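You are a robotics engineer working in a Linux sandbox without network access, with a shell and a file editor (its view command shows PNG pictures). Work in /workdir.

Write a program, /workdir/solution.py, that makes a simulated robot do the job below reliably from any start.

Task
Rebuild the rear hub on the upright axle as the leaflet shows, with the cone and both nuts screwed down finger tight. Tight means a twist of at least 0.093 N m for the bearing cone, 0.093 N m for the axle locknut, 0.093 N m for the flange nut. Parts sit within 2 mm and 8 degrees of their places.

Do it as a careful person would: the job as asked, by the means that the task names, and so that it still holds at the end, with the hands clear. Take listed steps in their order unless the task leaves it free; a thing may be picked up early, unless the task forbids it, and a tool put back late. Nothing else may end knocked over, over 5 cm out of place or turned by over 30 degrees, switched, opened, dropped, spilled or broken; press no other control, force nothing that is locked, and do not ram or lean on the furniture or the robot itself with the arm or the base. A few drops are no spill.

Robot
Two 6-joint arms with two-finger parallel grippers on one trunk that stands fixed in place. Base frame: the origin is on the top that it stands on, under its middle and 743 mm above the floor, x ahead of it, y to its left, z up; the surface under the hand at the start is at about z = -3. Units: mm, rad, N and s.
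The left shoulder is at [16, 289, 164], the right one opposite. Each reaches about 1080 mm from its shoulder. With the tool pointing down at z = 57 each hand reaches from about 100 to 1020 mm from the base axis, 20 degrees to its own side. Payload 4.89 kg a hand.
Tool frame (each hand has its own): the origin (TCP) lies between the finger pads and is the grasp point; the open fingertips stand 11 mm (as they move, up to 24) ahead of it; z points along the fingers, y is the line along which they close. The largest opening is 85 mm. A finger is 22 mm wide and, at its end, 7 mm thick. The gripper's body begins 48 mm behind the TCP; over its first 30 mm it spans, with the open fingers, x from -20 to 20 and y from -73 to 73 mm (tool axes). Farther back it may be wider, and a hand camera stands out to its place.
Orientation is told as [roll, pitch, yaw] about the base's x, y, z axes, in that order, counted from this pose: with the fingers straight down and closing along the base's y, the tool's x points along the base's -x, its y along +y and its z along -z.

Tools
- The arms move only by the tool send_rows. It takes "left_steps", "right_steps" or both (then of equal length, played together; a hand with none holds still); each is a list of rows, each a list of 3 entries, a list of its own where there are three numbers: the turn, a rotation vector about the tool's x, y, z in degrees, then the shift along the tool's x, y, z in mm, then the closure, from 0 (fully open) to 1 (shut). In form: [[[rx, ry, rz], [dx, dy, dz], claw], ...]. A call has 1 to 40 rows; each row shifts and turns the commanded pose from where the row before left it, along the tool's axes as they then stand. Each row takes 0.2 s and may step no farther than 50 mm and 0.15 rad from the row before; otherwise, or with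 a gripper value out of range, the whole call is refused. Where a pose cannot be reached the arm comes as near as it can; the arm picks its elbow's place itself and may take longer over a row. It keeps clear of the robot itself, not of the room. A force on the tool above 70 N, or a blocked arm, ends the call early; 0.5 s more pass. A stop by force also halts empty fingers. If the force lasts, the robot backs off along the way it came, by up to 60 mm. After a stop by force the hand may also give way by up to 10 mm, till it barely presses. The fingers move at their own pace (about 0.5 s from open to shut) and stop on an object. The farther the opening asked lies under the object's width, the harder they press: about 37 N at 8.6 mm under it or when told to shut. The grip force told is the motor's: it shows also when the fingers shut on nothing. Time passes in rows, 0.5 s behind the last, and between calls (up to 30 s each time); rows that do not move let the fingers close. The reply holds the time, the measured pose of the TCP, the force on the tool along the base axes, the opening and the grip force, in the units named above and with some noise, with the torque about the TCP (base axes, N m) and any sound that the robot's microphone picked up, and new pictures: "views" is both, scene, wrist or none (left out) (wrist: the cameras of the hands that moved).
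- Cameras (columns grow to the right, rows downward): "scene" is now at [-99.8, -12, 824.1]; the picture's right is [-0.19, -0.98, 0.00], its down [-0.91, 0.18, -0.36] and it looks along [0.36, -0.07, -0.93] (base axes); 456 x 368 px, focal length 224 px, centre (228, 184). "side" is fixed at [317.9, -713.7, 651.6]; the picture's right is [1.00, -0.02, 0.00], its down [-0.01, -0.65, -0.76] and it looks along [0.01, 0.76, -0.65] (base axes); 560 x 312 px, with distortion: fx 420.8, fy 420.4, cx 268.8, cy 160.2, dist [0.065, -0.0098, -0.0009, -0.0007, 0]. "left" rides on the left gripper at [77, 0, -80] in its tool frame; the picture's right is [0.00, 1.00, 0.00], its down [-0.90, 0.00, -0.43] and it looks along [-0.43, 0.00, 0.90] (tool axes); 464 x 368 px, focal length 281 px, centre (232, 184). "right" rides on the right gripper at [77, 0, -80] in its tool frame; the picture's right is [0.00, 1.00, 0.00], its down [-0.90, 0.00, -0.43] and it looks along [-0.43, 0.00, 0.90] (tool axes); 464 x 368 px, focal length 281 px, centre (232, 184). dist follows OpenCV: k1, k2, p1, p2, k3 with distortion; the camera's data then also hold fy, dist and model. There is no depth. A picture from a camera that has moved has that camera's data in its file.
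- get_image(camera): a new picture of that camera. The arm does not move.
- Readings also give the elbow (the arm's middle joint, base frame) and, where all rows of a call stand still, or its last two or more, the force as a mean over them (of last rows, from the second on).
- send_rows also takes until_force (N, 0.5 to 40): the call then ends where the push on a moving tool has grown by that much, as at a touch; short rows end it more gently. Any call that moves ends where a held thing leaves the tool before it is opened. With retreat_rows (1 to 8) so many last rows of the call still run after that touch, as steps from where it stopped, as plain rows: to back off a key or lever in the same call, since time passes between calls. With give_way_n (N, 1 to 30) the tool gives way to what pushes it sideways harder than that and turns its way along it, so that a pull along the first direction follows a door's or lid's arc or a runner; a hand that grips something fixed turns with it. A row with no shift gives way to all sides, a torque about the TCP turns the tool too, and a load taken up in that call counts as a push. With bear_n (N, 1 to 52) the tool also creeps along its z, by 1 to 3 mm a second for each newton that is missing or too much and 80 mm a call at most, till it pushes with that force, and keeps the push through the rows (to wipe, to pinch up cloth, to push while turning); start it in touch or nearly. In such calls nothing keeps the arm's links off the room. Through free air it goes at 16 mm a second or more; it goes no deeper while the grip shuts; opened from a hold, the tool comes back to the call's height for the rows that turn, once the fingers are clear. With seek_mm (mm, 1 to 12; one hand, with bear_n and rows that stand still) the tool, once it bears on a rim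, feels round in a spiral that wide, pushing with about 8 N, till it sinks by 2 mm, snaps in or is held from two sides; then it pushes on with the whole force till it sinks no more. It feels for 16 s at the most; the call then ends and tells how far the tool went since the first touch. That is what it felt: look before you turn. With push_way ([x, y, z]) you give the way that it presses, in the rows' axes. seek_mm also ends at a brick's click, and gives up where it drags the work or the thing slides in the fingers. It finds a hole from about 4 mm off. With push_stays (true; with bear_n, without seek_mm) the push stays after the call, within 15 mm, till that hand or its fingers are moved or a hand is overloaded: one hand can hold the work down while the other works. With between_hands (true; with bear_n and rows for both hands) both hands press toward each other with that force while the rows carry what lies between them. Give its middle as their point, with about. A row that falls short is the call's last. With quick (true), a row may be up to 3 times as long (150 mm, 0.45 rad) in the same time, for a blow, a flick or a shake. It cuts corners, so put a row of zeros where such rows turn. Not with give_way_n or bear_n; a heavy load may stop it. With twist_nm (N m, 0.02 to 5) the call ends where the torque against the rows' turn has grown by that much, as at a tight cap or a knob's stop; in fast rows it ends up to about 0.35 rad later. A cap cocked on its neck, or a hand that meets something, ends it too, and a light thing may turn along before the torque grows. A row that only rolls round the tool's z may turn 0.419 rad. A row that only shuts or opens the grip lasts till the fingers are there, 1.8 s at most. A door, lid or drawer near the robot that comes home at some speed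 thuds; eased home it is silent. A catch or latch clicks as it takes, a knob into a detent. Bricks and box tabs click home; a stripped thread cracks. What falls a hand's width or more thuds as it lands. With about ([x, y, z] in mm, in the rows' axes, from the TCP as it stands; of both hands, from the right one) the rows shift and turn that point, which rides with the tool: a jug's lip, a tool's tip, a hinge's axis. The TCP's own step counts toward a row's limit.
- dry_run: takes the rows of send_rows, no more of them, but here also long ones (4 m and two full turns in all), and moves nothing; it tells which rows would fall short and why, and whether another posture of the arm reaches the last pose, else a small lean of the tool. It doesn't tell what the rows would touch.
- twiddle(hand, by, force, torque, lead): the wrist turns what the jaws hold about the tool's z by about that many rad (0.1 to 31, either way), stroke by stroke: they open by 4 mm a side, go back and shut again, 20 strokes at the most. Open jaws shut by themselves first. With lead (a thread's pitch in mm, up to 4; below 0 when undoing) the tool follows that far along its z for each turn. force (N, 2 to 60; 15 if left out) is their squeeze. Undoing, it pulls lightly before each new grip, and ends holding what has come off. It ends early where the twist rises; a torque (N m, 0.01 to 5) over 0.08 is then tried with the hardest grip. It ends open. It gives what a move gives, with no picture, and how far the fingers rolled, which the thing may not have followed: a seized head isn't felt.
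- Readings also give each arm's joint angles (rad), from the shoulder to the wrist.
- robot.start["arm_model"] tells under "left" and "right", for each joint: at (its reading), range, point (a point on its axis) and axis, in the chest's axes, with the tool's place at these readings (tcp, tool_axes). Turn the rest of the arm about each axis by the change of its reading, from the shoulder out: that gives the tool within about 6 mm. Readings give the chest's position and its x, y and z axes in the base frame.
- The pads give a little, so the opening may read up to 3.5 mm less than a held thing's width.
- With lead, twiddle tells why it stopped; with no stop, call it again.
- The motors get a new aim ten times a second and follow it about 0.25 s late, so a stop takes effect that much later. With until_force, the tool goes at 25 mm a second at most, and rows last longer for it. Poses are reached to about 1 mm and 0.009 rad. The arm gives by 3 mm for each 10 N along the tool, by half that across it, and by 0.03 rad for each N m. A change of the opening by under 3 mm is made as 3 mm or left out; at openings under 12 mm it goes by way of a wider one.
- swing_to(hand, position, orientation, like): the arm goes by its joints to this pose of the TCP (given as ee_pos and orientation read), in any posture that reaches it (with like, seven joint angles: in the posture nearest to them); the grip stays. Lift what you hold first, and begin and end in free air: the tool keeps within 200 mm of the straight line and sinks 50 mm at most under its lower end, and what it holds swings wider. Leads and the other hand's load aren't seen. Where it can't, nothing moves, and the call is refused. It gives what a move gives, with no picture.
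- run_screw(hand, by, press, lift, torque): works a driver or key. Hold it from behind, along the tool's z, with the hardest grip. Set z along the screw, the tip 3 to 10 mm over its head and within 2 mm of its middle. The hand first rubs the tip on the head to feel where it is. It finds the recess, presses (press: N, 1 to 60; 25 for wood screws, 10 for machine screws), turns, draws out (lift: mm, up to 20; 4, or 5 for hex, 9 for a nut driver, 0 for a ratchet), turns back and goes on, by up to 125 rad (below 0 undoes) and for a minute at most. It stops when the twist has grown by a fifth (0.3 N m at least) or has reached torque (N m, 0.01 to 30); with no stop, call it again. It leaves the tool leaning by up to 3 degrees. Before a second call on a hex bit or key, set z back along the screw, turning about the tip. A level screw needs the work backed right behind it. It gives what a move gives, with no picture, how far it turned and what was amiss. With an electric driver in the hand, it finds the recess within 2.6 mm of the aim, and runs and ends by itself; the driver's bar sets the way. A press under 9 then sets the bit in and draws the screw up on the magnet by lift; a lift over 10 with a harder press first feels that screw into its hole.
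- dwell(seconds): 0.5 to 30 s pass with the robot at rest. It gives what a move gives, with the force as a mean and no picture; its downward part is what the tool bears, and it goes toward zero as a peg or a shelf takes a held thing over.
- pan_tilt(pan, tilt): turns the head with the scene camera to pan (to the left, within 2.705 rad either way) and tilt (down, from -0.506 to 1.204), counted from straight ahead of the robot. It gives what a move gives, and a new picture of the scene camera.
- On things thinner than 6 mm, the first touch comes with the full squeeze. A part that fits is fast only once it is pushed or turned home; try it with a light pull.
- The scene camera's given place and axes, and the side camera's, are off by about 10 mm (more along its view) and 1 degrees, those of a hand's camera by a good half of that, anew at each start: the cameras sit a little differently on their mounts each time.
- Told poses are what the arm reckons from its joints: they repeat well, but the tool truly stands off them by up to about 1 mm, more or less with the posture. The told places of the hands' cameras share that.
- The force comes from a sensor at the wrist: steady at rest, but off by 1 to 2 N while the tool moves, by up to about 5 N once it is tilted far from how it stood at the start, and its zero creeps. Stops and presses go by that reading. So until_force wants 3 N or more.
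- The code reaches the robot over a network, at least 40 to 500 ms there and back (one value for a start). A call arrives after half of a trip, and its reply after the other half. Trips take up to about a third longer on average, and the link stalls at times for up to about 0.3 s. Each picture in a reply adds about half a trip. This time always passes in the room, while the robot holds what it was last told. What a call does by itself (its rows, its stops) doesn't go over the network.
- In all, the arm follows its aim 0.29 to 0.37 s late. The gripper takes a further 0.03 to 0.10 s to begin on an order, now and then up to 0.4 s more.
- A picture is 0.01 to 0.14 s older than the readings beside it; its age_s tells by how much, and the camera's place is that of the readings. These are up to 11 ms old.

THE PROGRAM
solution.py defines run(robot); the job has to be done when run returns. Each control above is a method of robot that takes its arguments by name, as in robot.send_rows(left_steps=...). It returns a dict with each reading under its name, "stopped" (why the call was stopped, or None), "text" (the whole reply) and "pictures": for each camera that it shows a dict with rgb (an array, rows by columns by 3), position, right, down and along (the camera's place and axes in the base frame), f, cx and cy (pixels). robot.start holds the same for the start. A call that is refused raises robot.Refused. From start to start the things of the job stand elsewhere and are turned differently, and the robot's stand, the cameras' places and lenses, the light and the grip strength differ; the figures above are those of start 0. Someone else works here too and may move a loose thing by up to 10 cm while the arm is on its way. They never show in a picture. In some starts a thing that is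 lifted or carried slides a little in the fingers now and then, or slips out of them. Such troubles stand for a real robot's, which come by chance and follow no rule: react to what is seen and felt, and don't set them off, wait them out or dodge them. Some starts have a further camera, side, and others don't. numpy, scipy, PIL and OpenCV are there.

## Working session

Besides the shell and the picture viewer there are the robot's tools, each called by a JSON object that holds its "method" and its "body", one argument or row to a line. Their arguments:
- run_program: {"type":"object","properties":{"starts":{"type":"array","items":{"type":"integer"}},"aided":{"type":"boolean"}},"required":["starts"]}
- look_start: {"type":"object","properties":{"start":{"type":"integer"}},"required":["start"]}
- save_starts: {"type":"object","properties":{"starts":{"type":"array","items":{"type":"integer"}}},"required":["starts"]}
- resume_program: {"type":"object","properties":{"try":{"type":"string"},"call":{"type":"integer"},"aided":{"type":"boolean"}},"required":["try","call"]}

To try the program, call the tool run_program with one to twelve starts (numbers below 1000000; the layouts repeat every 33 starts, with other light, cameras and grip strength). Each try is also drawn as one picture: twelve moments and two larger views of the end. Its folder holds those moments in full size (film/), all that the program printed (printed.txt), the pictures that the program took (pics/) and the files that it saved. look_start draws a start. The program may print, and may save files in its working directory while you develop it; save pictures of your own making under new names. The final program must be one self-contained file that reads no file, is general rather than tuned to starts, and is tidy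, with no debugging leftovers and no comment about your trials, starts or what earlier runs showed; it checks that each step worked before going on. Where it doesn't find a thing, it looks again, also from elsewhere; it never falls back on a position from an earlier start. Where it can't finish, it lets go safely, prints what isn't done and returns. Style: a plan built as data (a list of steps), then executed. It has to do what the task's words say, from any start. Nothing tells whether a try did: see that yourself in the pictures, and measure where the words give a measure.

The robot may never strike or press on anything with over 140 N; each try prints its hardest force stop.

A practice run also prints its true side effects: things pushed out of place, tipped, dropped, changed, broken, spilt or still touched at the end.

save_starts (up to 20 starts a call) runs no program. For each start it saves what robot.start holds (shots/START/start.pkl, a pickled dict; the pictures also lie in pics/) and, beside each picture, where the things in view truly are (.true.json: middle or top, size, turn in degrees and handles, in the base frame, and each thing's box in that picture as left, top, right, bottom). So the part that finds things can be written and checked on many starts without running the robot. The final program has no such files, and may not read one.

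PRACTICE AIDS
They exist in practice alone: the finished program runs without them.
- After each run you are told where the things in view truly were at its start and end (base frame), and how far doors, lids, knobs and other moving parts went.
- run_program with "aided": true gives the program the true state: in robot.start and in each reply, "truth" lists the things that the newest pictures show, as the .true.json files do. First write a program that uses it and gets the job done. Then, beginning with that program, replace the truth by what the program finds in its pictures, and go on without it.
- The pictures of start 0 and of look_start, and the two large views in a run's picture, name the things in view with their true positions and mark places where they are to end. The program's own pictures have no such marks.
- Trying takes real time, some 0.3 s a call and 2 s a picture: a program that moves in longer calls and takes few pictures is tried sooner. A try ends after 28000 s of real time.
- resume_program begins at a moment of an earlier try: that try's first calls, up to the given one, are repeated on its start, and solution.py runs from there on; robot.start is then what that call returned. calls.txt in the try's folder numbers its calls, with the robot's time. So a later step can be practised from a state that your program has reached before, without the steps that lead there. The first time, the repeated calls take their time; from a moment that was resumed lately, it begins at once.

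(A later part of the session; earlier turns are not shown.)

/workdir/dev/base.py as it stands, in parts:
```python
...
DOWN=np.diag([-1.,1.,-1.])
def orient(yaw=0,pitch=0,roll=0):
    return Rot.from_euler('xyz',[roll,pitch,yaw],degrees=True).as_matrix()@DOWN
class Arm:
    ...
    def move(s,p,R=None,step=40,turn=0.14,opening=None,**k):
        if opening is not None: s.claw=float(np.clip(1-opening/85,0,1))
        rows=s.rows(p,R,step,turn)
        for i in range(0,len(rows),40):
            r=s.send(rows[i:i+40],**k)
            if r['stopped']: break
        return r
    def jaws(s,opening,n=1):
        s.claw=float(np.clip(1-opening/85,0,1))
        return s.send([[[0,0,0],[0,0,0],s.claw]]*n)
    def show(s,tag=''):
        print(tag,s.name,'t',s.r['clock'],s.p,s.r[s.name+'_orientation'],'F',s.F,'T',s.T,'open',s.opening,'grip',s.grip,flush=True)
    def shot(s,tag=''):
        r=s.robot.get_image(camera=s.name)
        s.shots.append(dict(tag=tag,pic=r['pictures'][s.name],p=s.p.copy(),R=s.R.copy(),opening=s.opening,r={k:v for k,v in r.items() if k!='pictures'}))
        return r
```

{"method": "run_program", "body": {
  "starts": [5],
  "aided": true
}}

```text
start 5: the program ran to its end; ended at 36 s after 31 calls; force stops 0; side effects: none; picture: runs/005_start5/film.png
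truly, at the start (base frame, mm): hub shell middle [397.0, 200.0, 48.0], turned -101.0 degrees; freehub body middle [163.0, 106.0, 17.0], turned 68.0 degrees; wide shim middle [305.0, 228.0, 17.0], turned -101.0 degrees; ball cage middle [291.0, 157.0, 19.0], turned -101.0 degrees; dust seal middle [279.0, 93.0, 19.0], turned -101.0 degrees; ball cage middle [336.0, -203.0, 19.0], turned -99.0 degrees; dust seal middle [315.0, -337.0, 19.0], turned -99.0 degrees; axle spacer middle [277.0, -193.0, 20.0], turned -99.0 degrees; thin washer middle [266.0, -260.0, 17.0], turned -99.0 degrees; thin washer middle [256.0, -328.0, 17.0], turned -99.0 degrees; serrated washer middle [207.0, -251.0, 17.0], turned -99.0 degrees; bearing cone middle [160.0, -133.0, 8.0], turned 121.0 degrees; axle locknut middle [218.0, -184.0, 19.0], turned -99.0 degrees; flange nut middle [197.0, -318.0, 22.0], turned -99.0 degrees; hub leaflet middle [565.0, -63.0, 132.0], turned -97.0 degrees; nut board middle [266.0, -260.0, 9.0], turned -99.0 degrees
truly, at the end (base frame, mm): hub shell middle [397.0, 200.0, 48.0], turned -101.0 degrees; freehub body middle [163.0, 106.0, 17.0], turned 68.0 degrees; wide shim middle [305.0, 228.0, 17.0], turned -101.0 degrees; ball cage middle [291.0, 157.0, 19.0], turned -101.0 degrees; dust seal middle [279.0, 93.0, 19.0], turned -101.0 degrees; ball cage middle [336.0, -203.0, 19.0], turned -99.0 degrees; dust seal middle [315.0, -337.0, 19.0], turned -99.0 degrees; axle spacer middle [277.0, -193.0, 20.0], turned -99.0 degrees; thin washer middle [266.0, -260.0, 17.0], turned -99.0 degrees; thin washer middle [256.0, -328.0, 17.0], turned -99.0 degrees; serrated washer middle [207.0, -251.0, 17.0], turned -99.0 degrees; bearing cone middle [160.0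, -133.0, 8.0], turned 121.0 degrees; axle locknut middle [218.0, -184.0, 19.0], turned -99.0 degrees; flange nut middle [197.0, -318.0, 22.0], turned -99.0 degrees; nut board middle [266.0, -260.0, 9.0], turned -99.0 degrees; axle stand middle [297.0, -60.0, 100.0], turned -100.0 degrees
 right t 1.3 [ 399.4 -350.1  380.7] [-0.002, -0.003, -0.003] F [-0.3  0.1 -0.3] T [-0.02 -0.02 -0.01] open 85.2 grip 0.1
 left t 3.3 [399.5 149.8 399.7] [-0.002, 0.0, 0.0] F [0.2 0.2 0.5] T [-0.03  0.03 -0.02] open 85.2 grip 0.1
clock: 3.3
left_ee_pos: [399.5, 149.8, 399.7]
left_orientation: [-0.002, 0.0, 0.0]
left_wrist_force: [0.2, 0.2, 0.5]
left_wrist_torque: [-0.03, 0.03, -0.02]
left_opening: 85.2
left_finger_force: 0.1
left_joint angles: [0.358, -0.178, 0.0, 1.597, 1.421, 1.571, 0.358]
left_elbow: [-13.1, 440.1, 581.9]
right_ee_pos: [399.9, -349.9, 380.4]
right_orientation: [-0.002, 0.0, -0.004]
right_wrist_force: [0.0, 0.1, -0.3]
right_wrist_torque: [-0.01, 0.01, -0.01]
right_opening: 85.2
right_finger_force: 0.0
right_joint angles: [-0.192, -0.401, 0.0, 1.799, 1.398, 1.573, -0.19]
right_elbow: [-101.9, -381.1, 555.0]
left joints allow a turn about the tool's z of: [3.316, -2.618]
chest position: [-0.1, 0.0, 164.0]
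chest axes: [[1.0, 0.0001, 0.0], [-0.0001, 1.0, 0.0], [0.0, 0.0, 1.0]]
 left t 5.3 [552.3  80.5 269.3] [0.005, -0.602, -0.124] F [0.1 1.4 0.8] T [-0.19  0.06 -0.11] open 85.2 grip 0.1
 left t 7.1 [535.2 -59.9 270.4] [0.004, -0.621, -0.126] F [ 0.1  1.9 -0.2] T [-0.27  0.01 -0.13] open 85.2 grip 0.1
 left t 8.9 [ 518.3 -198.4  270.8] [-0.005, -0.606, -0.117] F [0.  1.5 0.4] T [-0.22  0.03 -0.1 ] open 85.2 grip 0.1
 left t 12.8 [508.1  85.1 190. ] [-0.002, -0.611, -0.12] F [-0.3  1.2  0.3] T [-0.17 -0.01 -0.05] open 85.2 grip 0.1
 left t 17.1 [490.8 -53.7 189.7] [-0.002, -0.613, -0.124] F [0.4 1.9 1. ] T [-0.25  0.12 -0.13] open 85.2 grip 0.0
 left t 21.7 [ 473.4 -192.9  190.3] [-0.002, -0.613, -0.122] F [0.  1.5 0.8] T [-0.2   0.06 -0.09] open 85.2 grip 0.1
taken dict_keys(['stopped', 'text', 'taken', 'truth', 'pictures'])
```

```bash
cd /workdir; ls runs/005_start5 runs/005_start5/*/; cat > dev/mont.py <<'E'
import pickle,sys,numpy as np,cv2
def mont(ims,cols,name,scale=1,rot=False):
    ims=[cv2.resize(np.ascontiguousarray(i[::-1,::-1] if rot else i),None,fx=scale,fy=scale,interpolation=cv2.INTER_CUBIC if scale>1 else cv2.INTER_AREA) for i in ims]
    h=max(i.shape[0] for i in ims);w=max(i.shape[1] for i in ims)
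    ims=[np.pad(i if i.ndim==3 else np.dstack([i]*3),((0,h-i.shape[0]),(0,w-i.shape[1]),(0,0))) for i in ims]
    while len(ims)%cols: ims.append(np.zeros_like(ims[0]))
    im=np.vstack([np.hstack(ims[i:i+cols]) for i in range(0,len(ims),cols)])
    cv2.imwrite('/workdir/pics/'+name,np.clip(im,0,255).astype(np.uint8)[...,::-1])
E
cd dev; python3 -c "
from mont import *
S=pickle.load(open('../runs/005_start5/shots.pkl','rb'))
mont([s['pic']['rgb'] for s in S[:6]],3,'leaf.png',1.4,True)
mont([s['pic']['rgb'] for s in S[6:]],3,'over.png',1.2,True)
for s in S[6:]: print([t for t in s['r']['truth'] if 'board' in t['name'] or 'stand' in t['name'] or 'mat' in t['name'] or 'rag' in t['name']])
"
```

```text
runs/005_start5:
calls.txt
film
film.png
pics
printed.txt
shots.pkl
solution.py

runs/005_start5/film/:
00_0s.png
01_5s.png
02_5s.png
03_11s.png
04_17s.png
05_17s.png
06_23s.png
07_23s.png
08_29s.png
09_36s.png
10_36s.png
11_36s.png

runs/005_start5/pics/:
000_left.json
000_left.png
000_right.json
000_right.png
000_scene.json
000_scene.png
000_side.json
000_side.png
005_left.json
005_left.png
007_left.json
007_left.png
009_left.json
009_left.png
013_left.json
013_left.png
018_left.json
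018_left.png
022_left.json
022_left.png
026_left.json
026_left.png
028_left.json
028_left.png
031_left.json
031_left.png
034_right.json
034_right.png
037_right.json
037_right.png
[{'name': 'shell board', 'centre': [341.0, 150.0, 9.0], 'size': [200.0, 180.0, 20.0], 'yaw': -101.0, 'tilt': 0, 'foot_top_z': [-1.0, 19.0]}, {'name': 'axle stand', 'centre': [297.0, -60.0, 100.0], 'size': [140.0, 120.0, 201.0], 'yaw': -100.0, 'tilt': 0, 'foot_top_z': [-1.0, 200.0]}]
[{'name': 'shell board', 'centre': [341.0, 150.0, 9.0], 'size': [200.0, 180.0, 20.0], 'yaw': -101.0, 'tilt': 0, 'foot_top_z': [-1.0, 19.0]}, {'name': 'axle stand', 'centre': [297.0, -60.0, 100.0], 'size': [140.0, 120.0, 201.0], 'yaw': -100.0, 'tilt': 0, 'foot_top_z': [-1.0, 200.0]}]
[{'name': 'shell board', 'centre': [341.0, 150.0, 9.0], 'size': [200.0, 180.0, 20.0], 'yaw': -101.0, 'tilt': 0, 'foot_top_z': [-1.0, 19.0]}, {'name': 'axle stand', 'centre': [297.0, -60.0, 100.0], 'size': [140.0, 120.0, 201.0], 'yaw': -100.0, 'tilt': 0, 'foot_top_z': [-1.0, 200.0]}]
[{'name': 'axle stand', 'centre': [297.0, -60.0, 100.0], 'size': [140.0, 120.0, 201.0], 'yaw': -100.0, 'tilt': 0, 'foot_top_z': [-1.0, 200.0]}, {'name': 'nut board', 'centre': [266.0, -260.0, 9.0], 'size': [200.0, 180.0, 20.0], 'yaw': -99.0, 'tilt': 0, 'foot_top_z': [-1.0, 19.0]}]
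[{'name': 'nut board', 'centre': [266.0, -260.0, 9.0], 'size': [200.0, 180.0, 20.0], 'yaw': -99.0, 'tilt': 0, 'foot_top_z': [-1.0, 19.0]}, {'name': 'axle stand', 'centre': [297.0, -60.0, 100.0], 'size': [140.0, 120.0, 201.0], 'yaw': -100.0, 'tilt': 0, 'foot_top_z': [-1.0, 200.0]}]
```

View /workdir/pics/leaf.png

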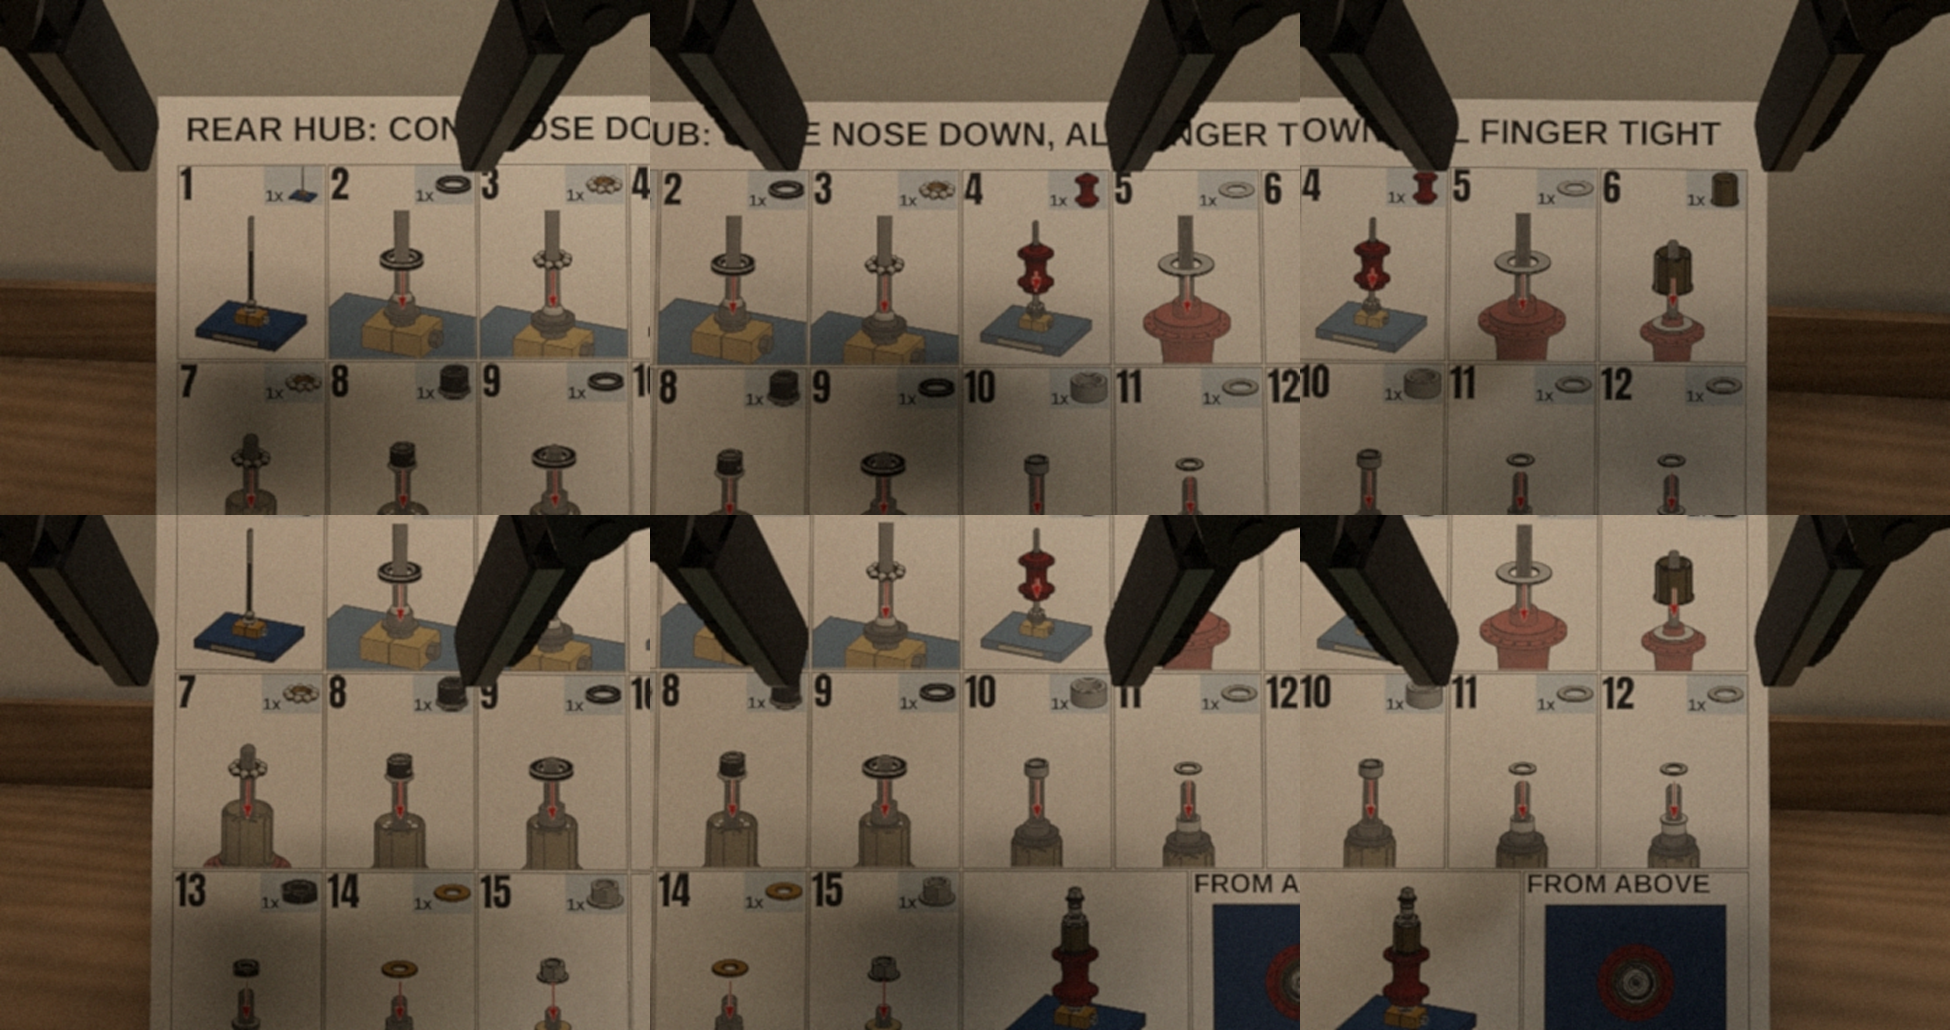

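View /workdir/pics/over.png

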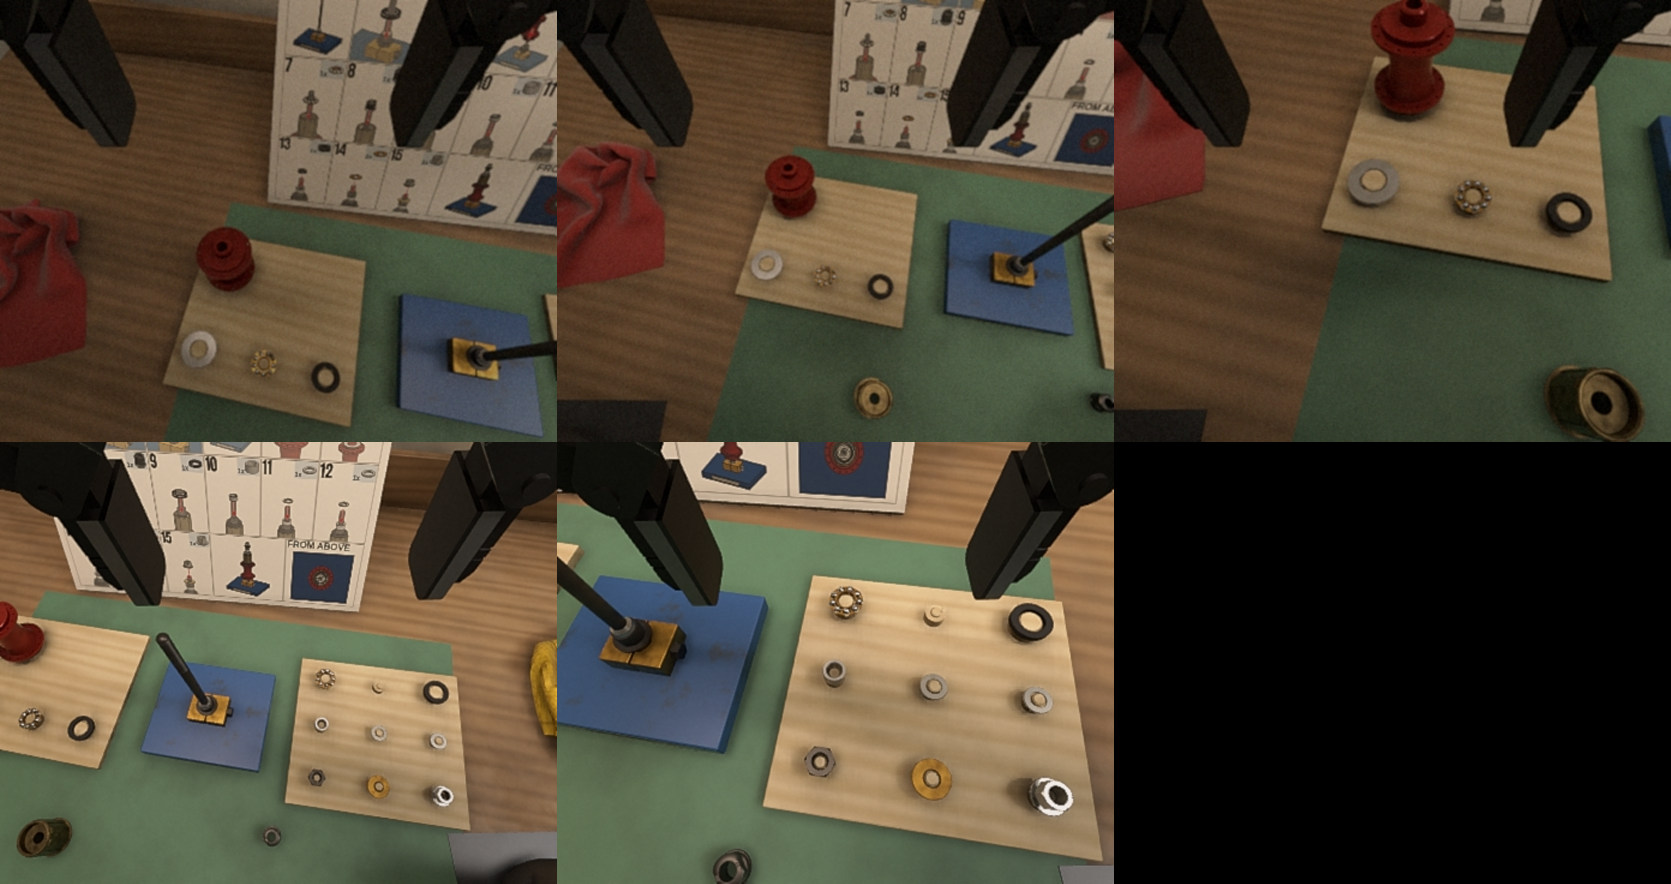

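```bash
cd /workdir/dev; cat ../runs/005_start5/calls.txt | cut -c1-200 | head -8; python3 -c "
from mont import *
from base import *
np.set_printoptions(precision=2,suppress=True,linewidth=200)
for s in range(0,40):
    d=pickle.load(open(f'../shots/{s}/start.pkl','rb'))
    o=[]
    for n in ('left','right'):
        c=d['pictures'][n]; p=np.array(d[n+'_ee_pos']);R=Rot.from_euler('xyz',d[n+'_orientation']).as_matrix()@DOWN
        o+=[(R.T@(c['position']-p)).round(1),R.T@c['along'],c['f'],c['cx'],c['cy'],c.get('dist'),c['rgb'].shape[:2]]
    if s<14 or o[5] is not None or o[12] is not None or o[6]!=(368,464): print(s,*o, 'head pan, tilt' in d)
ims=[pickle.load(open(f'../shots/{s}/start.pkl','rb'))['pictures']['left']['rgb'] for s in range(20)]
mont(ims,5,'m_left.png',0.8,True)
"
```

```text
1 1.3 s send_rows
2 3.3 s send_rows
3 5.3 s send_rows
4 5.4 s get_image
5 7.1 s send_rows
6 7.2 s get_image
7 8.9 s send_rows
8 9.0 s get_image
0 [ 75.5  -0.8 -79.2] [-0.43 -0.    0.9 ] 280.9 232.0 184.0 None (368, 464) [ 77.3   0.2 -80.6] [-0.43 -0.    0.9 ] 280.9 232.0 184.0 None (368, 464) True
1 [ 75.3  -1.1 -79.2] [-0.43  0.    0.9 ] 280.9 232.0 184.0 None (368, 464) [ 77.3  -0.5 -80.6] [-0.43  0.    0.9 ] 280.9 232.0 184.0 None (368, 464) True
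2 [ 75.4  -1.1 -78.9] [-0.43  0.    0.9 ] 280.9 232.0 184.0 None (368, 464) [ 77.6  -0.6 -80.6] [-0.43  0.    0.9 ] 280.9 232.0 184.0 None (368, 464) False
3 [ 75.2  -0.7 -79.1] [-0.43 -0.    0.9 ] 280.9 232.0 184.0 None (368, 464) [ 77.2  -0.2 -80.8] [-0.43 -0.    0.9 ] 280.9 232.0 184.0 None (368, 464) False
4 [ 75.3  -0.9 -79.1] [-0.43  0.    0.9 ] 280.9 232.0 184.0 None (368, 464) [ 77.4  -0.6 -80.7] [-0.43  0.    0.9 ] 280.9 232.0 184.0 None (368, 464) False
5 [ 75.3  -0.8 -79. ] [-0.43 -0.    0.9 ] 280.9 232.0 184.0 None (368, 464) [ 77.4  -0.3 -80.9] [-0.43  0.    0.9 ] 280.9 232.0 184.0 None (368, 464) False
6 [ 75.3  -0.8 -79.3] [-0.43 -0.    0.9 ] 280.9 232.0 184.0 None (368, 464) [ 77.3  -0.4 -80.8] [-0.43 -0.    0.9 ] 280.9 232.0 184.0 None (368, 464) False
7 [ 75.4  -0.8 -79. ] [-0.43  0.    0.9 ] 280.9 232.0 184.0 None (368, 464) [ 77.4  -0.4 -81. ] [-0.43  0.    0.9 ] 280.9 232.0 184.0 None (368, 464) False
8 [ 75.4  -0.5 -78.9] [-0.43 -0.    0.9 ] 280.9 232.0 184.0 None (368, 464) [ 77.1  -0.6 -81. ] [-0.43  0.    0.9 ] 280.9 232.0 184.0 None (368, 464) False
9 [ 75.2  -1.  -79.2] [-0.43  0.    0.9 ] 280.9 232.0 184.0 None (368, 464) [ 77.3  -0.6 -81. ] [-0.43  0.    0.9 ] 280.9 232.0 184.0 None (368, 464) False
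10 [ 75.4  -1.1 -79.1] [-0.43 -0.    0.9 ] 280.9 232.0 184.0 None (368, 464) [ 77.3  -0.4 -81.1] [-0.43 -0.    0.9 ] 280.9 232.0 184.0 None (368, 464) False
11 [ 75.1  -0.5 -78.9] [-0.43 -0.    0.9 ] 280.9 232.0 184.0 None (368, 464) [ 77.   -0.3 -80.9] [-0.43 -0.    0.9 ] 280.9 232.0 184.0 None (368, 464) False
12 [ 75.3  -0.7 -78.7] [-0.43  0.    0.9 ] 280.9 232.0 184.0 None (368, 464) [ 77.4  -0.3 -80.6] [-0.43  0.    0.9 ] 280.9 232.0 184.0 None (368, 464) False
13 [ 75.4  -0.7 -79.4] [-0.43 -0.    0.9 ] 280.9 232.0 184.0 None (368, 464) [ 77.4  -0.5 -80.7] [-0.43 -0.    0.9 ] 280.9 232.0 184.0 None (368, 464) False
```

View /workdir/pics/m_left.png

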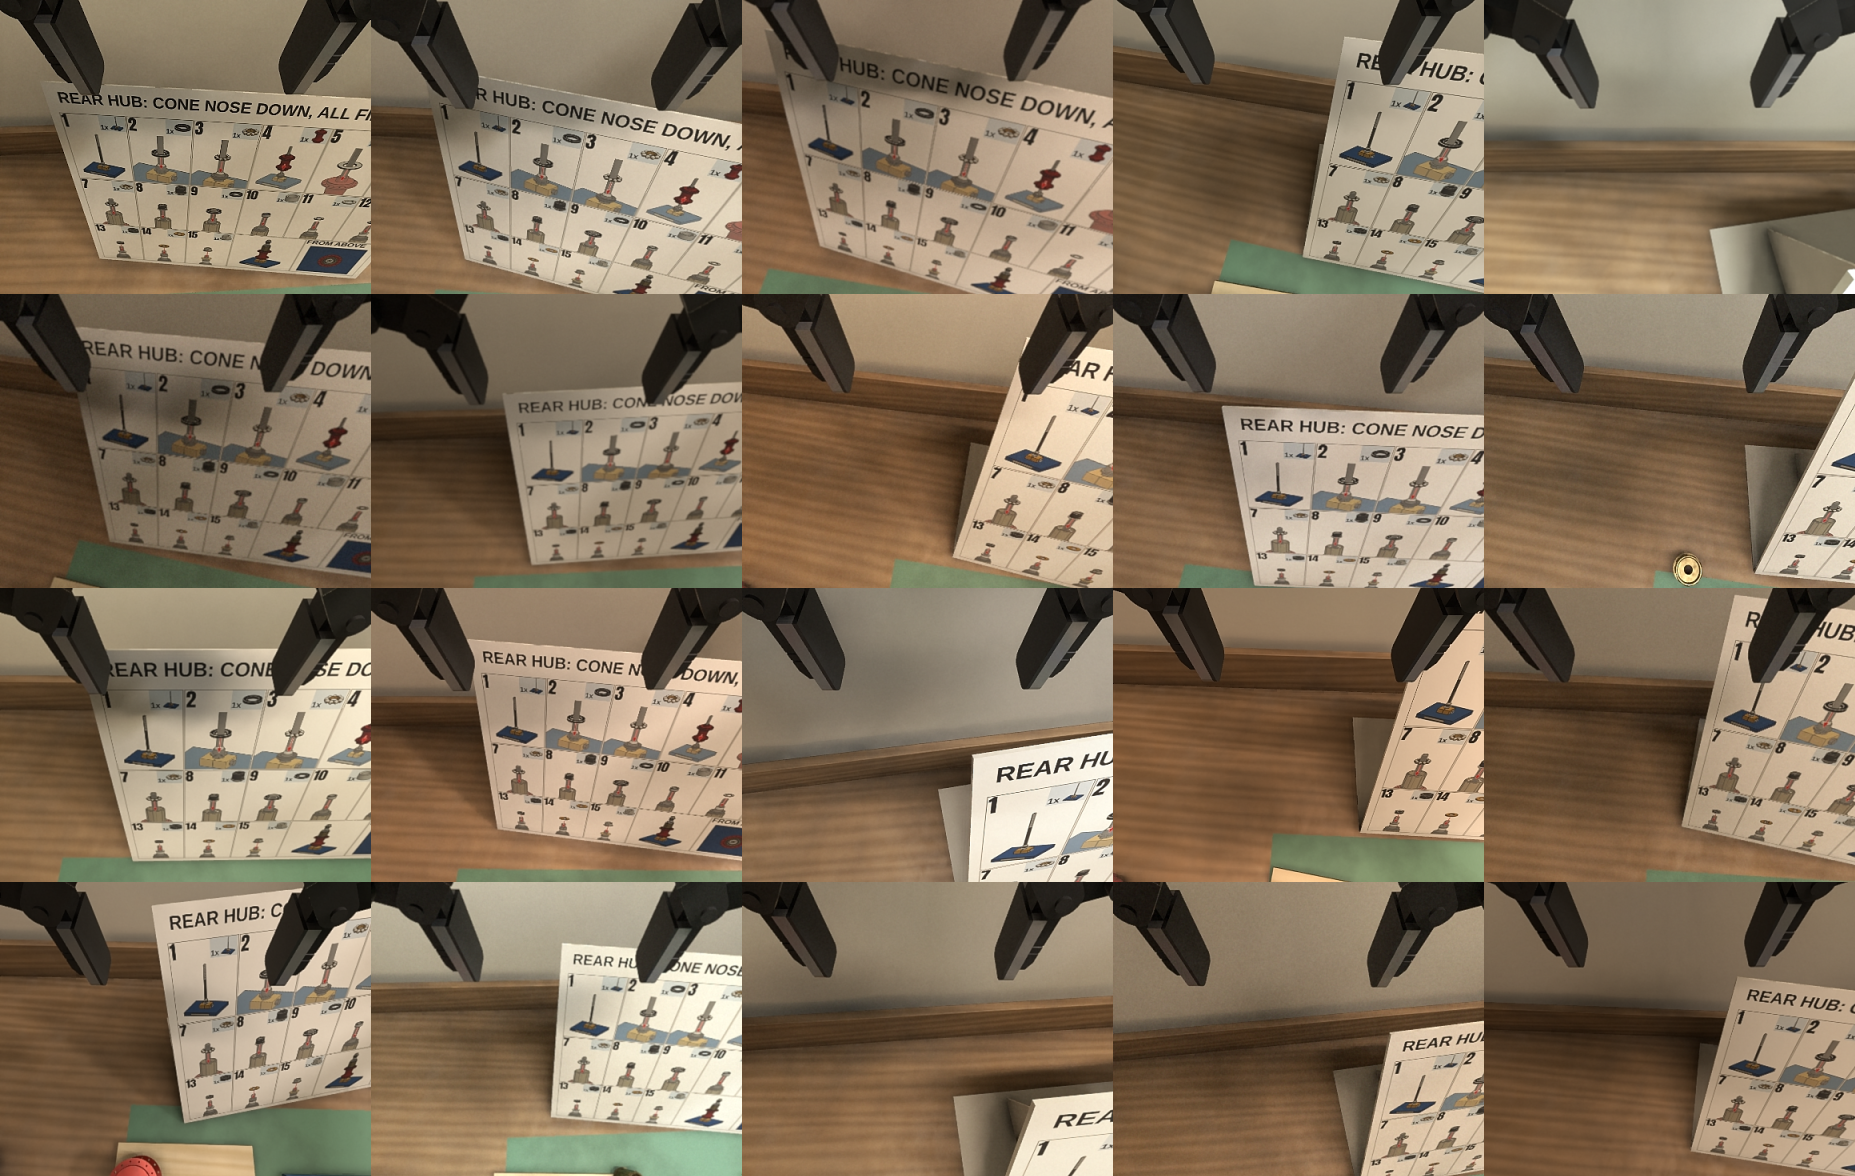

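```bash
cd /workdir; cat dev/base.py > solution.py; cat >> solution.py <<'E'
def run(robot):
    np.set_printoptions(precision=4,suppress=True,linewidth=200)
    L=Arm(robot,'left');Rr=Arm(robot,'right')
    for a in (L,Rr): a.move([a.p[0],a.p[1],380])
    L.move([350,380,380]); Rr.move([350,-380,380])
    def view(a,p,R,tag):
        a.move(p,R); a.jaws(85*(1-a.claw),2); return a.shot(tag)
    for a,sg,bn in ((L,1,'shell board'),(Rr,-1,'nut board')):
        r=view(a,[230,sg*150,330],orient(),'over')
        T={t['name']:t for t in r['truth']}
        for i in range(3):
            a.jaws(85,1); a.show(); r=a.shot('rep'); c=r['pictures'][a.name]; print(c['position'],c['along'],c['right'],a.q)
        b=np.array(T[bn]['centre']); ax=np.array(T['axle stand']['centre'])+[0,0,100.5]
        for yaw,pitch,d in ((0,0,280),(-70,0,280),(70,0,280),(0,20,260),(0,-25,280),(0,0,200)):
            R=orient(yaw,pitch); al=R@[-0.43,0,0.9025]
            al=R@[-0.25,0,0.968]
            view(a,b-al*d-R@[77,0,-80],R,'board')
        a.move([b[0],b[1],260],orient())
        for d in ((0,0,40),(0,-30,40),(0,30,40)):
            view(a,ax+d,orient(),'axle')
        R=orient(-sg*30,-35)
        Z=Rot.from_euler('z',-sg*30,degrees=True).as_matrix()
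        a.move(ax+Z@[-50,0,40],R)
        for d in ((-30,0,0),(-30,0,-60),(-30,0,-120)):
            view(a,ax+Z@d,R,'side'); a.show()
        a.move(ax+Z@[-50,0,60],R)
        a.move([b[0],b[1],260],orient())
        a.move([b[0]-60,b[1],120],orient())
        for o in (85,60,40,25,15,0):
            a.jaws(o,4); a.shot('fing')
        a.jaws(85)
        a.move([b[0],b[1],300],orient())
        a.move([350,sg*380,380],orient())
    pickle.dump(dict(left=L.shots,right=Rr.shots),open('shots.pkl','wb'))
E
```

```text
(no output)
```

{"method": "run_program", "body": {
  "starts": [9],
  "aided": true
}}

```text
start 9: the program crashed; ended at 13 s after 13 calls; force stops 0; side effects: none; picture: runs/006_start9/film.png
truly, at the start (base frame, mm): hub shell middle [420.0, 279.0, 42.0], turned -95.0 degrees; freehub body middle [525.0, 261.0, 11.0], turned -176.0 degrees; wide shim middle [326.0, 297.0, 11.0], turned -95.0 degrees; ball cage middle [320.0, 226.0, 14.0], turned -95.0 degrees; dust seal middle [314.0, 160.0, 13.0], turned -95.0 degrees; ball cage middle [374.0, -107.0, 14.0], turned -90.0 degrees; dust seal middle [373.0, -243.0, 13.0], turned -90.0 degrees; axle spacer middle [314.0, -107.0, 14.0], turned -90.0 degrees; thin washer middle [314.0, -175.0, 11.0], turned -90.0 degrees; thin washer middle [313.0, -243.0, 11.0], turned -90.0 degrees; serrated washer middle [254.0, -175.0, 12.0], turned -90.0 degrees; bearing cone middle [214.0, -118.0, 2.0], turned -76.0 degrees; axle locknut middle [254.0, -107.0, 13.0], turned -90.0 degrees; flange nut middle [253.0, -243.0, 16.0], turned -90.0 degrees; hub leaflet middle [598.0, -46.0, 126.0], turned -95.0 degrees; shell board middle [370.0, 223.0, 3.0], turned -95.0 degrees
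truly, at the end (base frame, mm): hub shell middle [420.0, 279.0, 42.0], turned -95.0 degrees; freehub body middle [525.0, 261.0, 11.0], turned -176.0 degrees; wide shim middle [326.0, 297.0, 11.0], turned -95.0 degrees; ball cage middle [320.0, 226.0, 14.0], turned -95.0 degrees; dust seal middle [314.0, 160.0, 13.0], turned -95.0 degrees; ball cage middle [374.0, -107.0, 14.0], turned -90.0 degrees; dust seal middle [373.0, -243.0, 13.0], turned -90.0 degrees; axle spacer middle [314.0, -107.0, 14.0], turned -90.0 degrees; thin washer middle [314.0, -175.0, 11.0], turned -90.0 degrees; thin washer middle [313.0, -243.0, 11.0], turned -90.0 degrees; serrated washer middle [254.0, -175.0, 12.0], turned -90.0 degrees; bearing cone middle [214.0, -118.0, 2.0], turned -76.0 degrees; axle locknut middle [254.0, -107.0, 13.0], turned -90.0 degrees; flange nut middle [253.0, -243.0, 16.0], turned -90.0 degrees; axle stand middle [337.0, 25.0, 94.0], turned -97.0 degrees; club jersey middle [392.0, -475.0, 29.0], its own corners (two of the hem, then the upper outer ends) [[313.0, -461.0, -5.0], [390.0, -452.0, -5.0], [397.0, -575.0, -6.0], [341.0, -396.0, -4.0]], the middle of its top edge [478.0, -538.0, -5.0], 17% lying open
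 left t 10.7 [230.7 150.1 330.5] [-0.002, 0.0, -0.002] F [ 0.  -0.2  0.1] T [0.03 0.02 0.  ] open 85.3 grip 0.1
[155.4 149.5 409.5] [ 0.4296 -0.0005 -0.903 ] [-0.0005  1.     -0.0008] [0.572, -0.492, 0.0, 1.976, 1.484, 1.569, 0.572]
 left t 11.7 [230.7 150.1 330.5] [-0.002, 0.0, -0.002] F [-0.1 -0.2  0. ] T [0.04 0.01 0.  ] open 85.3 grip 0.1
[155.4 149.5 409.5] [ 0.4296 -0.0005 -0.903 ] [-0.0005  1.     -0.0008] [0.572, -0.492, 0.0, 1.976, 1.484, 1.569, 0.572]
 left t 12.7 [230.7 150.1 330.5] [-0.002, 0.0, -0.002] F [-0.1 -0.1  0.1] T [0.03 0.01 0.  ] open 85.3 grip 0.0
[155.4 149.5 409.5] [ 0.4296 -0.0005 -0.903 ] [-0.0005  1.     -0.0008] [0.572, -0.492, 0.0, 1.976, 1.484, 1.569, 0.572]
Traceback (most recent call last):
  File "solution.py", line 56, in run
    b=np.array(T[bn]['centre']); ax=np.array(T['axle stand']['centre'])+[0,0,100.5]
               ~^^^^
KeyError: 'shell board'
```

```bash
cd /workdir/dev; python3 -c "
from mont import *
import glob
S=pickle.load(open(sorted(glob.glob('../runs/*start9/shots.pkl'))[-1],'rb'))
mont([s['pic']['rgb'] for s in S['right'] if s['tag']!='rep'][:20],5,'a.png',0.85,True)
"
```

```text
Traceback (most recent call last):
  File "<string>", line 4, in <module>
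    S=pickle.load(open(sorted(glob.glob('../runs/*start9/shots.pkl'))[-1],'rb'))
                       ~~~~~~~~~~~~~~~~~~~~~~~~~~~~~~~~~~~~~~~~~~~~~~^^^^
IndexError: list index out of range
```

View /workdir/pics/a.png

```text
The path /workdir/pics/a.png does not exist. Please provide a valid path.
```

```bash
cd /workdir; sed -i "s|b=np.array(T\[bn\]\['centre'\]); ax=.*|b=np.array([370,223,3.] if sg>0 else [314,-175,3.]); ax=np.array([337,25,194.5])|" solution.py
```

```text
(no output)
```

{"method": "run_program", "body": {
  "starts": [9],
  "aided": true
}}

```text
start 9: the program ran to its end; ended at 140 s after 134 calls; force stops 0; side effects: none; picture: runs/007_start9/film.png
truly, at the start (base frame, mm): hub shell middle [420.0, 279.0, 42.0], turned -95.0 degrees; freehub body middle [525.0, 261.0, 11.0], turned -176.0 degrees; wide shim middle [326.0, 297.0, 11.0], turned -95.0 degrees; ball cage middle [320.0, 226.0, 14.0], turned -95.0 degrees; dust seal middle [314.0, 160.0, 13.0], turned -95.0 degrees; ball cage middle [374.0, -107.0, 14.0], turned -90.0 degrees; dust seal middle [373.0, -243.0, 13.0], turned -90.0 degrees; axle spacer middle [314.0, -107.0, 14.0], turned -90.0 degrees; thin washer middle [314.0, -175.0, 11.0], turned -90.0 degrees; thin washer middle [313.0, -243.0, 11.0], turned -90.0 degrees; serrated washer middle [254.0, -175.0, 12.0], turned -90.0 degrees; bearing cone middle [214.0, -118.0, 2.0], turned -76.0 degrees; axle locknut middle [254.0, -107.0, 13.0], turned -90.0 degrees; flange nut middle [253.0, -243.0, 16.0], turned -90.0 degrees; hub leaflet middle [598.0, -46.0, 126.0], turned -95.0 degrees; shell board middle [370.0, 223.0, 3.0], turned -95.0 degrees
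truly, at the end (base frame, mm): hub shell middle [420.0, 279.0, 42.0], turned -95.0 degrees; freehub body middle [525.0, 261.0, 11.0], turned -176.0 degrees; wide shim middle [326.0, 297.0, 11.0], turned -95.0 degrees; ball cage middle [320.0, 226.0, 14.0], turned -95.0 degrees; dust seal middle [314.0, 160.0, 13.0], turned -95.0 degrees; ball cage middle [374.0, -107.0, 14.0], turned -90.0 degrees; dust seal middle [373.0, -243.0, 13.0], turned -90.0 degrees; axle spacer middle [314.0, -107.0, 14.0], turned -90.0 degrees; thin washer middle [314.0, -175.0, 11.0], turned -90.0 degrees; thin washer middle [313.0, -243.0, 11.0], turned -90.0 degrees; serrated washer middle [254.0, -175.0, 12.0], turned -90.0 degrees; bearing cone middle [214.0, -118.0, 2.0], turned -76.0 degrees; axle locknut middle [254.0, -107.0, 13.0], turned -90.0 degrees; flange nut middle [253.0, -243.0, 16.0], turned -90.0 degrees; club jersey middle [392.0, -475.0, 29.0], its own corners (two of the hem, then the upper outer ends) [[313.0, -461.0, -5.0], [390.0, -452.0, -5.0], [397.0, -575.0, -6.0], [341.0, -396.0, -4.0]], the middle of its top edge [478.0, -538.0, -5.0], 17% lying open; shell board middle [370.0, 223.0, 3.0], turned -95.0 degrees
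 left t 10.8 [230.  150.1 329.8] [-0.002, 0.0, -0.002] F [-0.1  0.   0.2] T [0.01 0.   0.01] open 85.3 grip 0.1
[154.8 149.7 408.7] [ 0.4295 -0.0005 -0.903 ] [-0.0004  1.     -0.0008] [0.574, -0.494, 0.0, 1.979, 1.485, 1.569, 0.572]
 left t 11.7 [230.  150.1 329.8] [-0.002, 0.0, -0.002] F [-0.1 -0.1  0.1] T [0.01 0.   0.01] open 85.3 grip 0.0
[154.8 149.7 408.7] [ 0.4295 -0.0005 -0.903 ] [-0.0003  1.     -0.0008] [0.574, -0.494, 0.0, 1.979, 1.485, 1.569, 0.572]
 left t 12.7 [230.  150.1 329.8] [-0.002, 0.0, -0.002] F [ 0.  -0.1  0.2] T [0.02 0.01 0.01] open 85.3 grip 0.0
[154.8 149.7 408.7] [ 0.4295 -0.0006 -0.903 ] [-0.0003  1.     -0.0008] [0.574, -0.494, 0.0, 1.979, 1.485, 1.569, 0.572]
 left t 47.3 [311.1  39.9 194. ] [-0.007, -0.609, -0.513] F [ 1.7 -1.1  1.9] T [0.23 0.35 0.02] open 85.3 grip 0.0
 left t 49.5 [311.1  40.2 134.6] [0.009, -0.612, -0.532] F [ 1.4 -0.7  2.5] T [ 0.2   0.36 -0.02] open 85.3 grip 0.0
 left t 51.8 [311.3  39.9  74.4] [-0.004, -0.613, -0.526] F [ 1.3 -0.8  2.2] T [0.2  0.32 0.01] open 85.3 grip 0.1
 right t 76.4 [ 229.5 -150.4  329.3] [0.0, 0.0, -0.002] F [ 0.  -0.5  0.6] T [ 0.08 -0.02 -0.02] open 85.3 grip 0.0
[ 152.2 -150.9  410.2] [ 0.4298  0.0006 -0.903 ] [-0.0005  1.      0.0005] [0.576, -0.494, 0.0, 1.979, 1.485, 1.571, 0.576]
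 right t 77.4 [ 229.5 -150.4  329.3] [0.0, 0.0, -0.002] F [-0.2 -0.1  0.3] T [ 0.02 -0.04 -0.03] open 85.3 grip 0.0
[ 152.2 -150.9  410.2] [ 0.4298  0.0006 -0.903 ] [-0.0005  1.      0.0005] [0.576, -0.494, 0.0, 1.979, 1.485, 1.571, 0.576]
 right t 78.3 [ 229.5 -150.5  329.3] [0.0, 0.0, -0.002] F [-0.1 -0.5  0.4] T [ 0.08 -0.02 -0.01] open 85.3 grip 0.1
[ 152.2 -150.9  410.2] [ 0.4298  0.0006 -0.903 ] [-0.0005  1.      0.0004] [0.576, -0.494, 0.0, 1.979, 1.485, 1.571, 0.576]
 right t 114.5 [310.4   9.6 193.8] [-0.002, -0.609, 0.522] F [ 0.8  0.  -0.7] T [-0.02  0.06  0.08] open 85.3 grip 0.1
 right t 116.7 [311.2  10.3 134.8] [0.005, -0.612, 0.527] F [ 1.4  0.4 -0.7] T [-0.07  0.13  0.08] open 85.3 grip 0.0
 right t 119.1 [311.    9.6  74.3] [-0.002, -0.607, 0.522] F [ 0.4  0.3 -0.4] T [-0.06  0.02  0.04] open 85.3 grip 0.1
```

```bash
cd /workdir/dev; python3 -c "
from mont import *
import glob
S=pickle.load(open(sorted(glob.glob('../runs/*start9/shots.pkl'))[-1],'rb'))
mont([s['pic']['rgb'] for s in S['right'] if s['tag']!='rep'][:20],5,'a.png',0.85,True)
"
```

```text
(no output)
```

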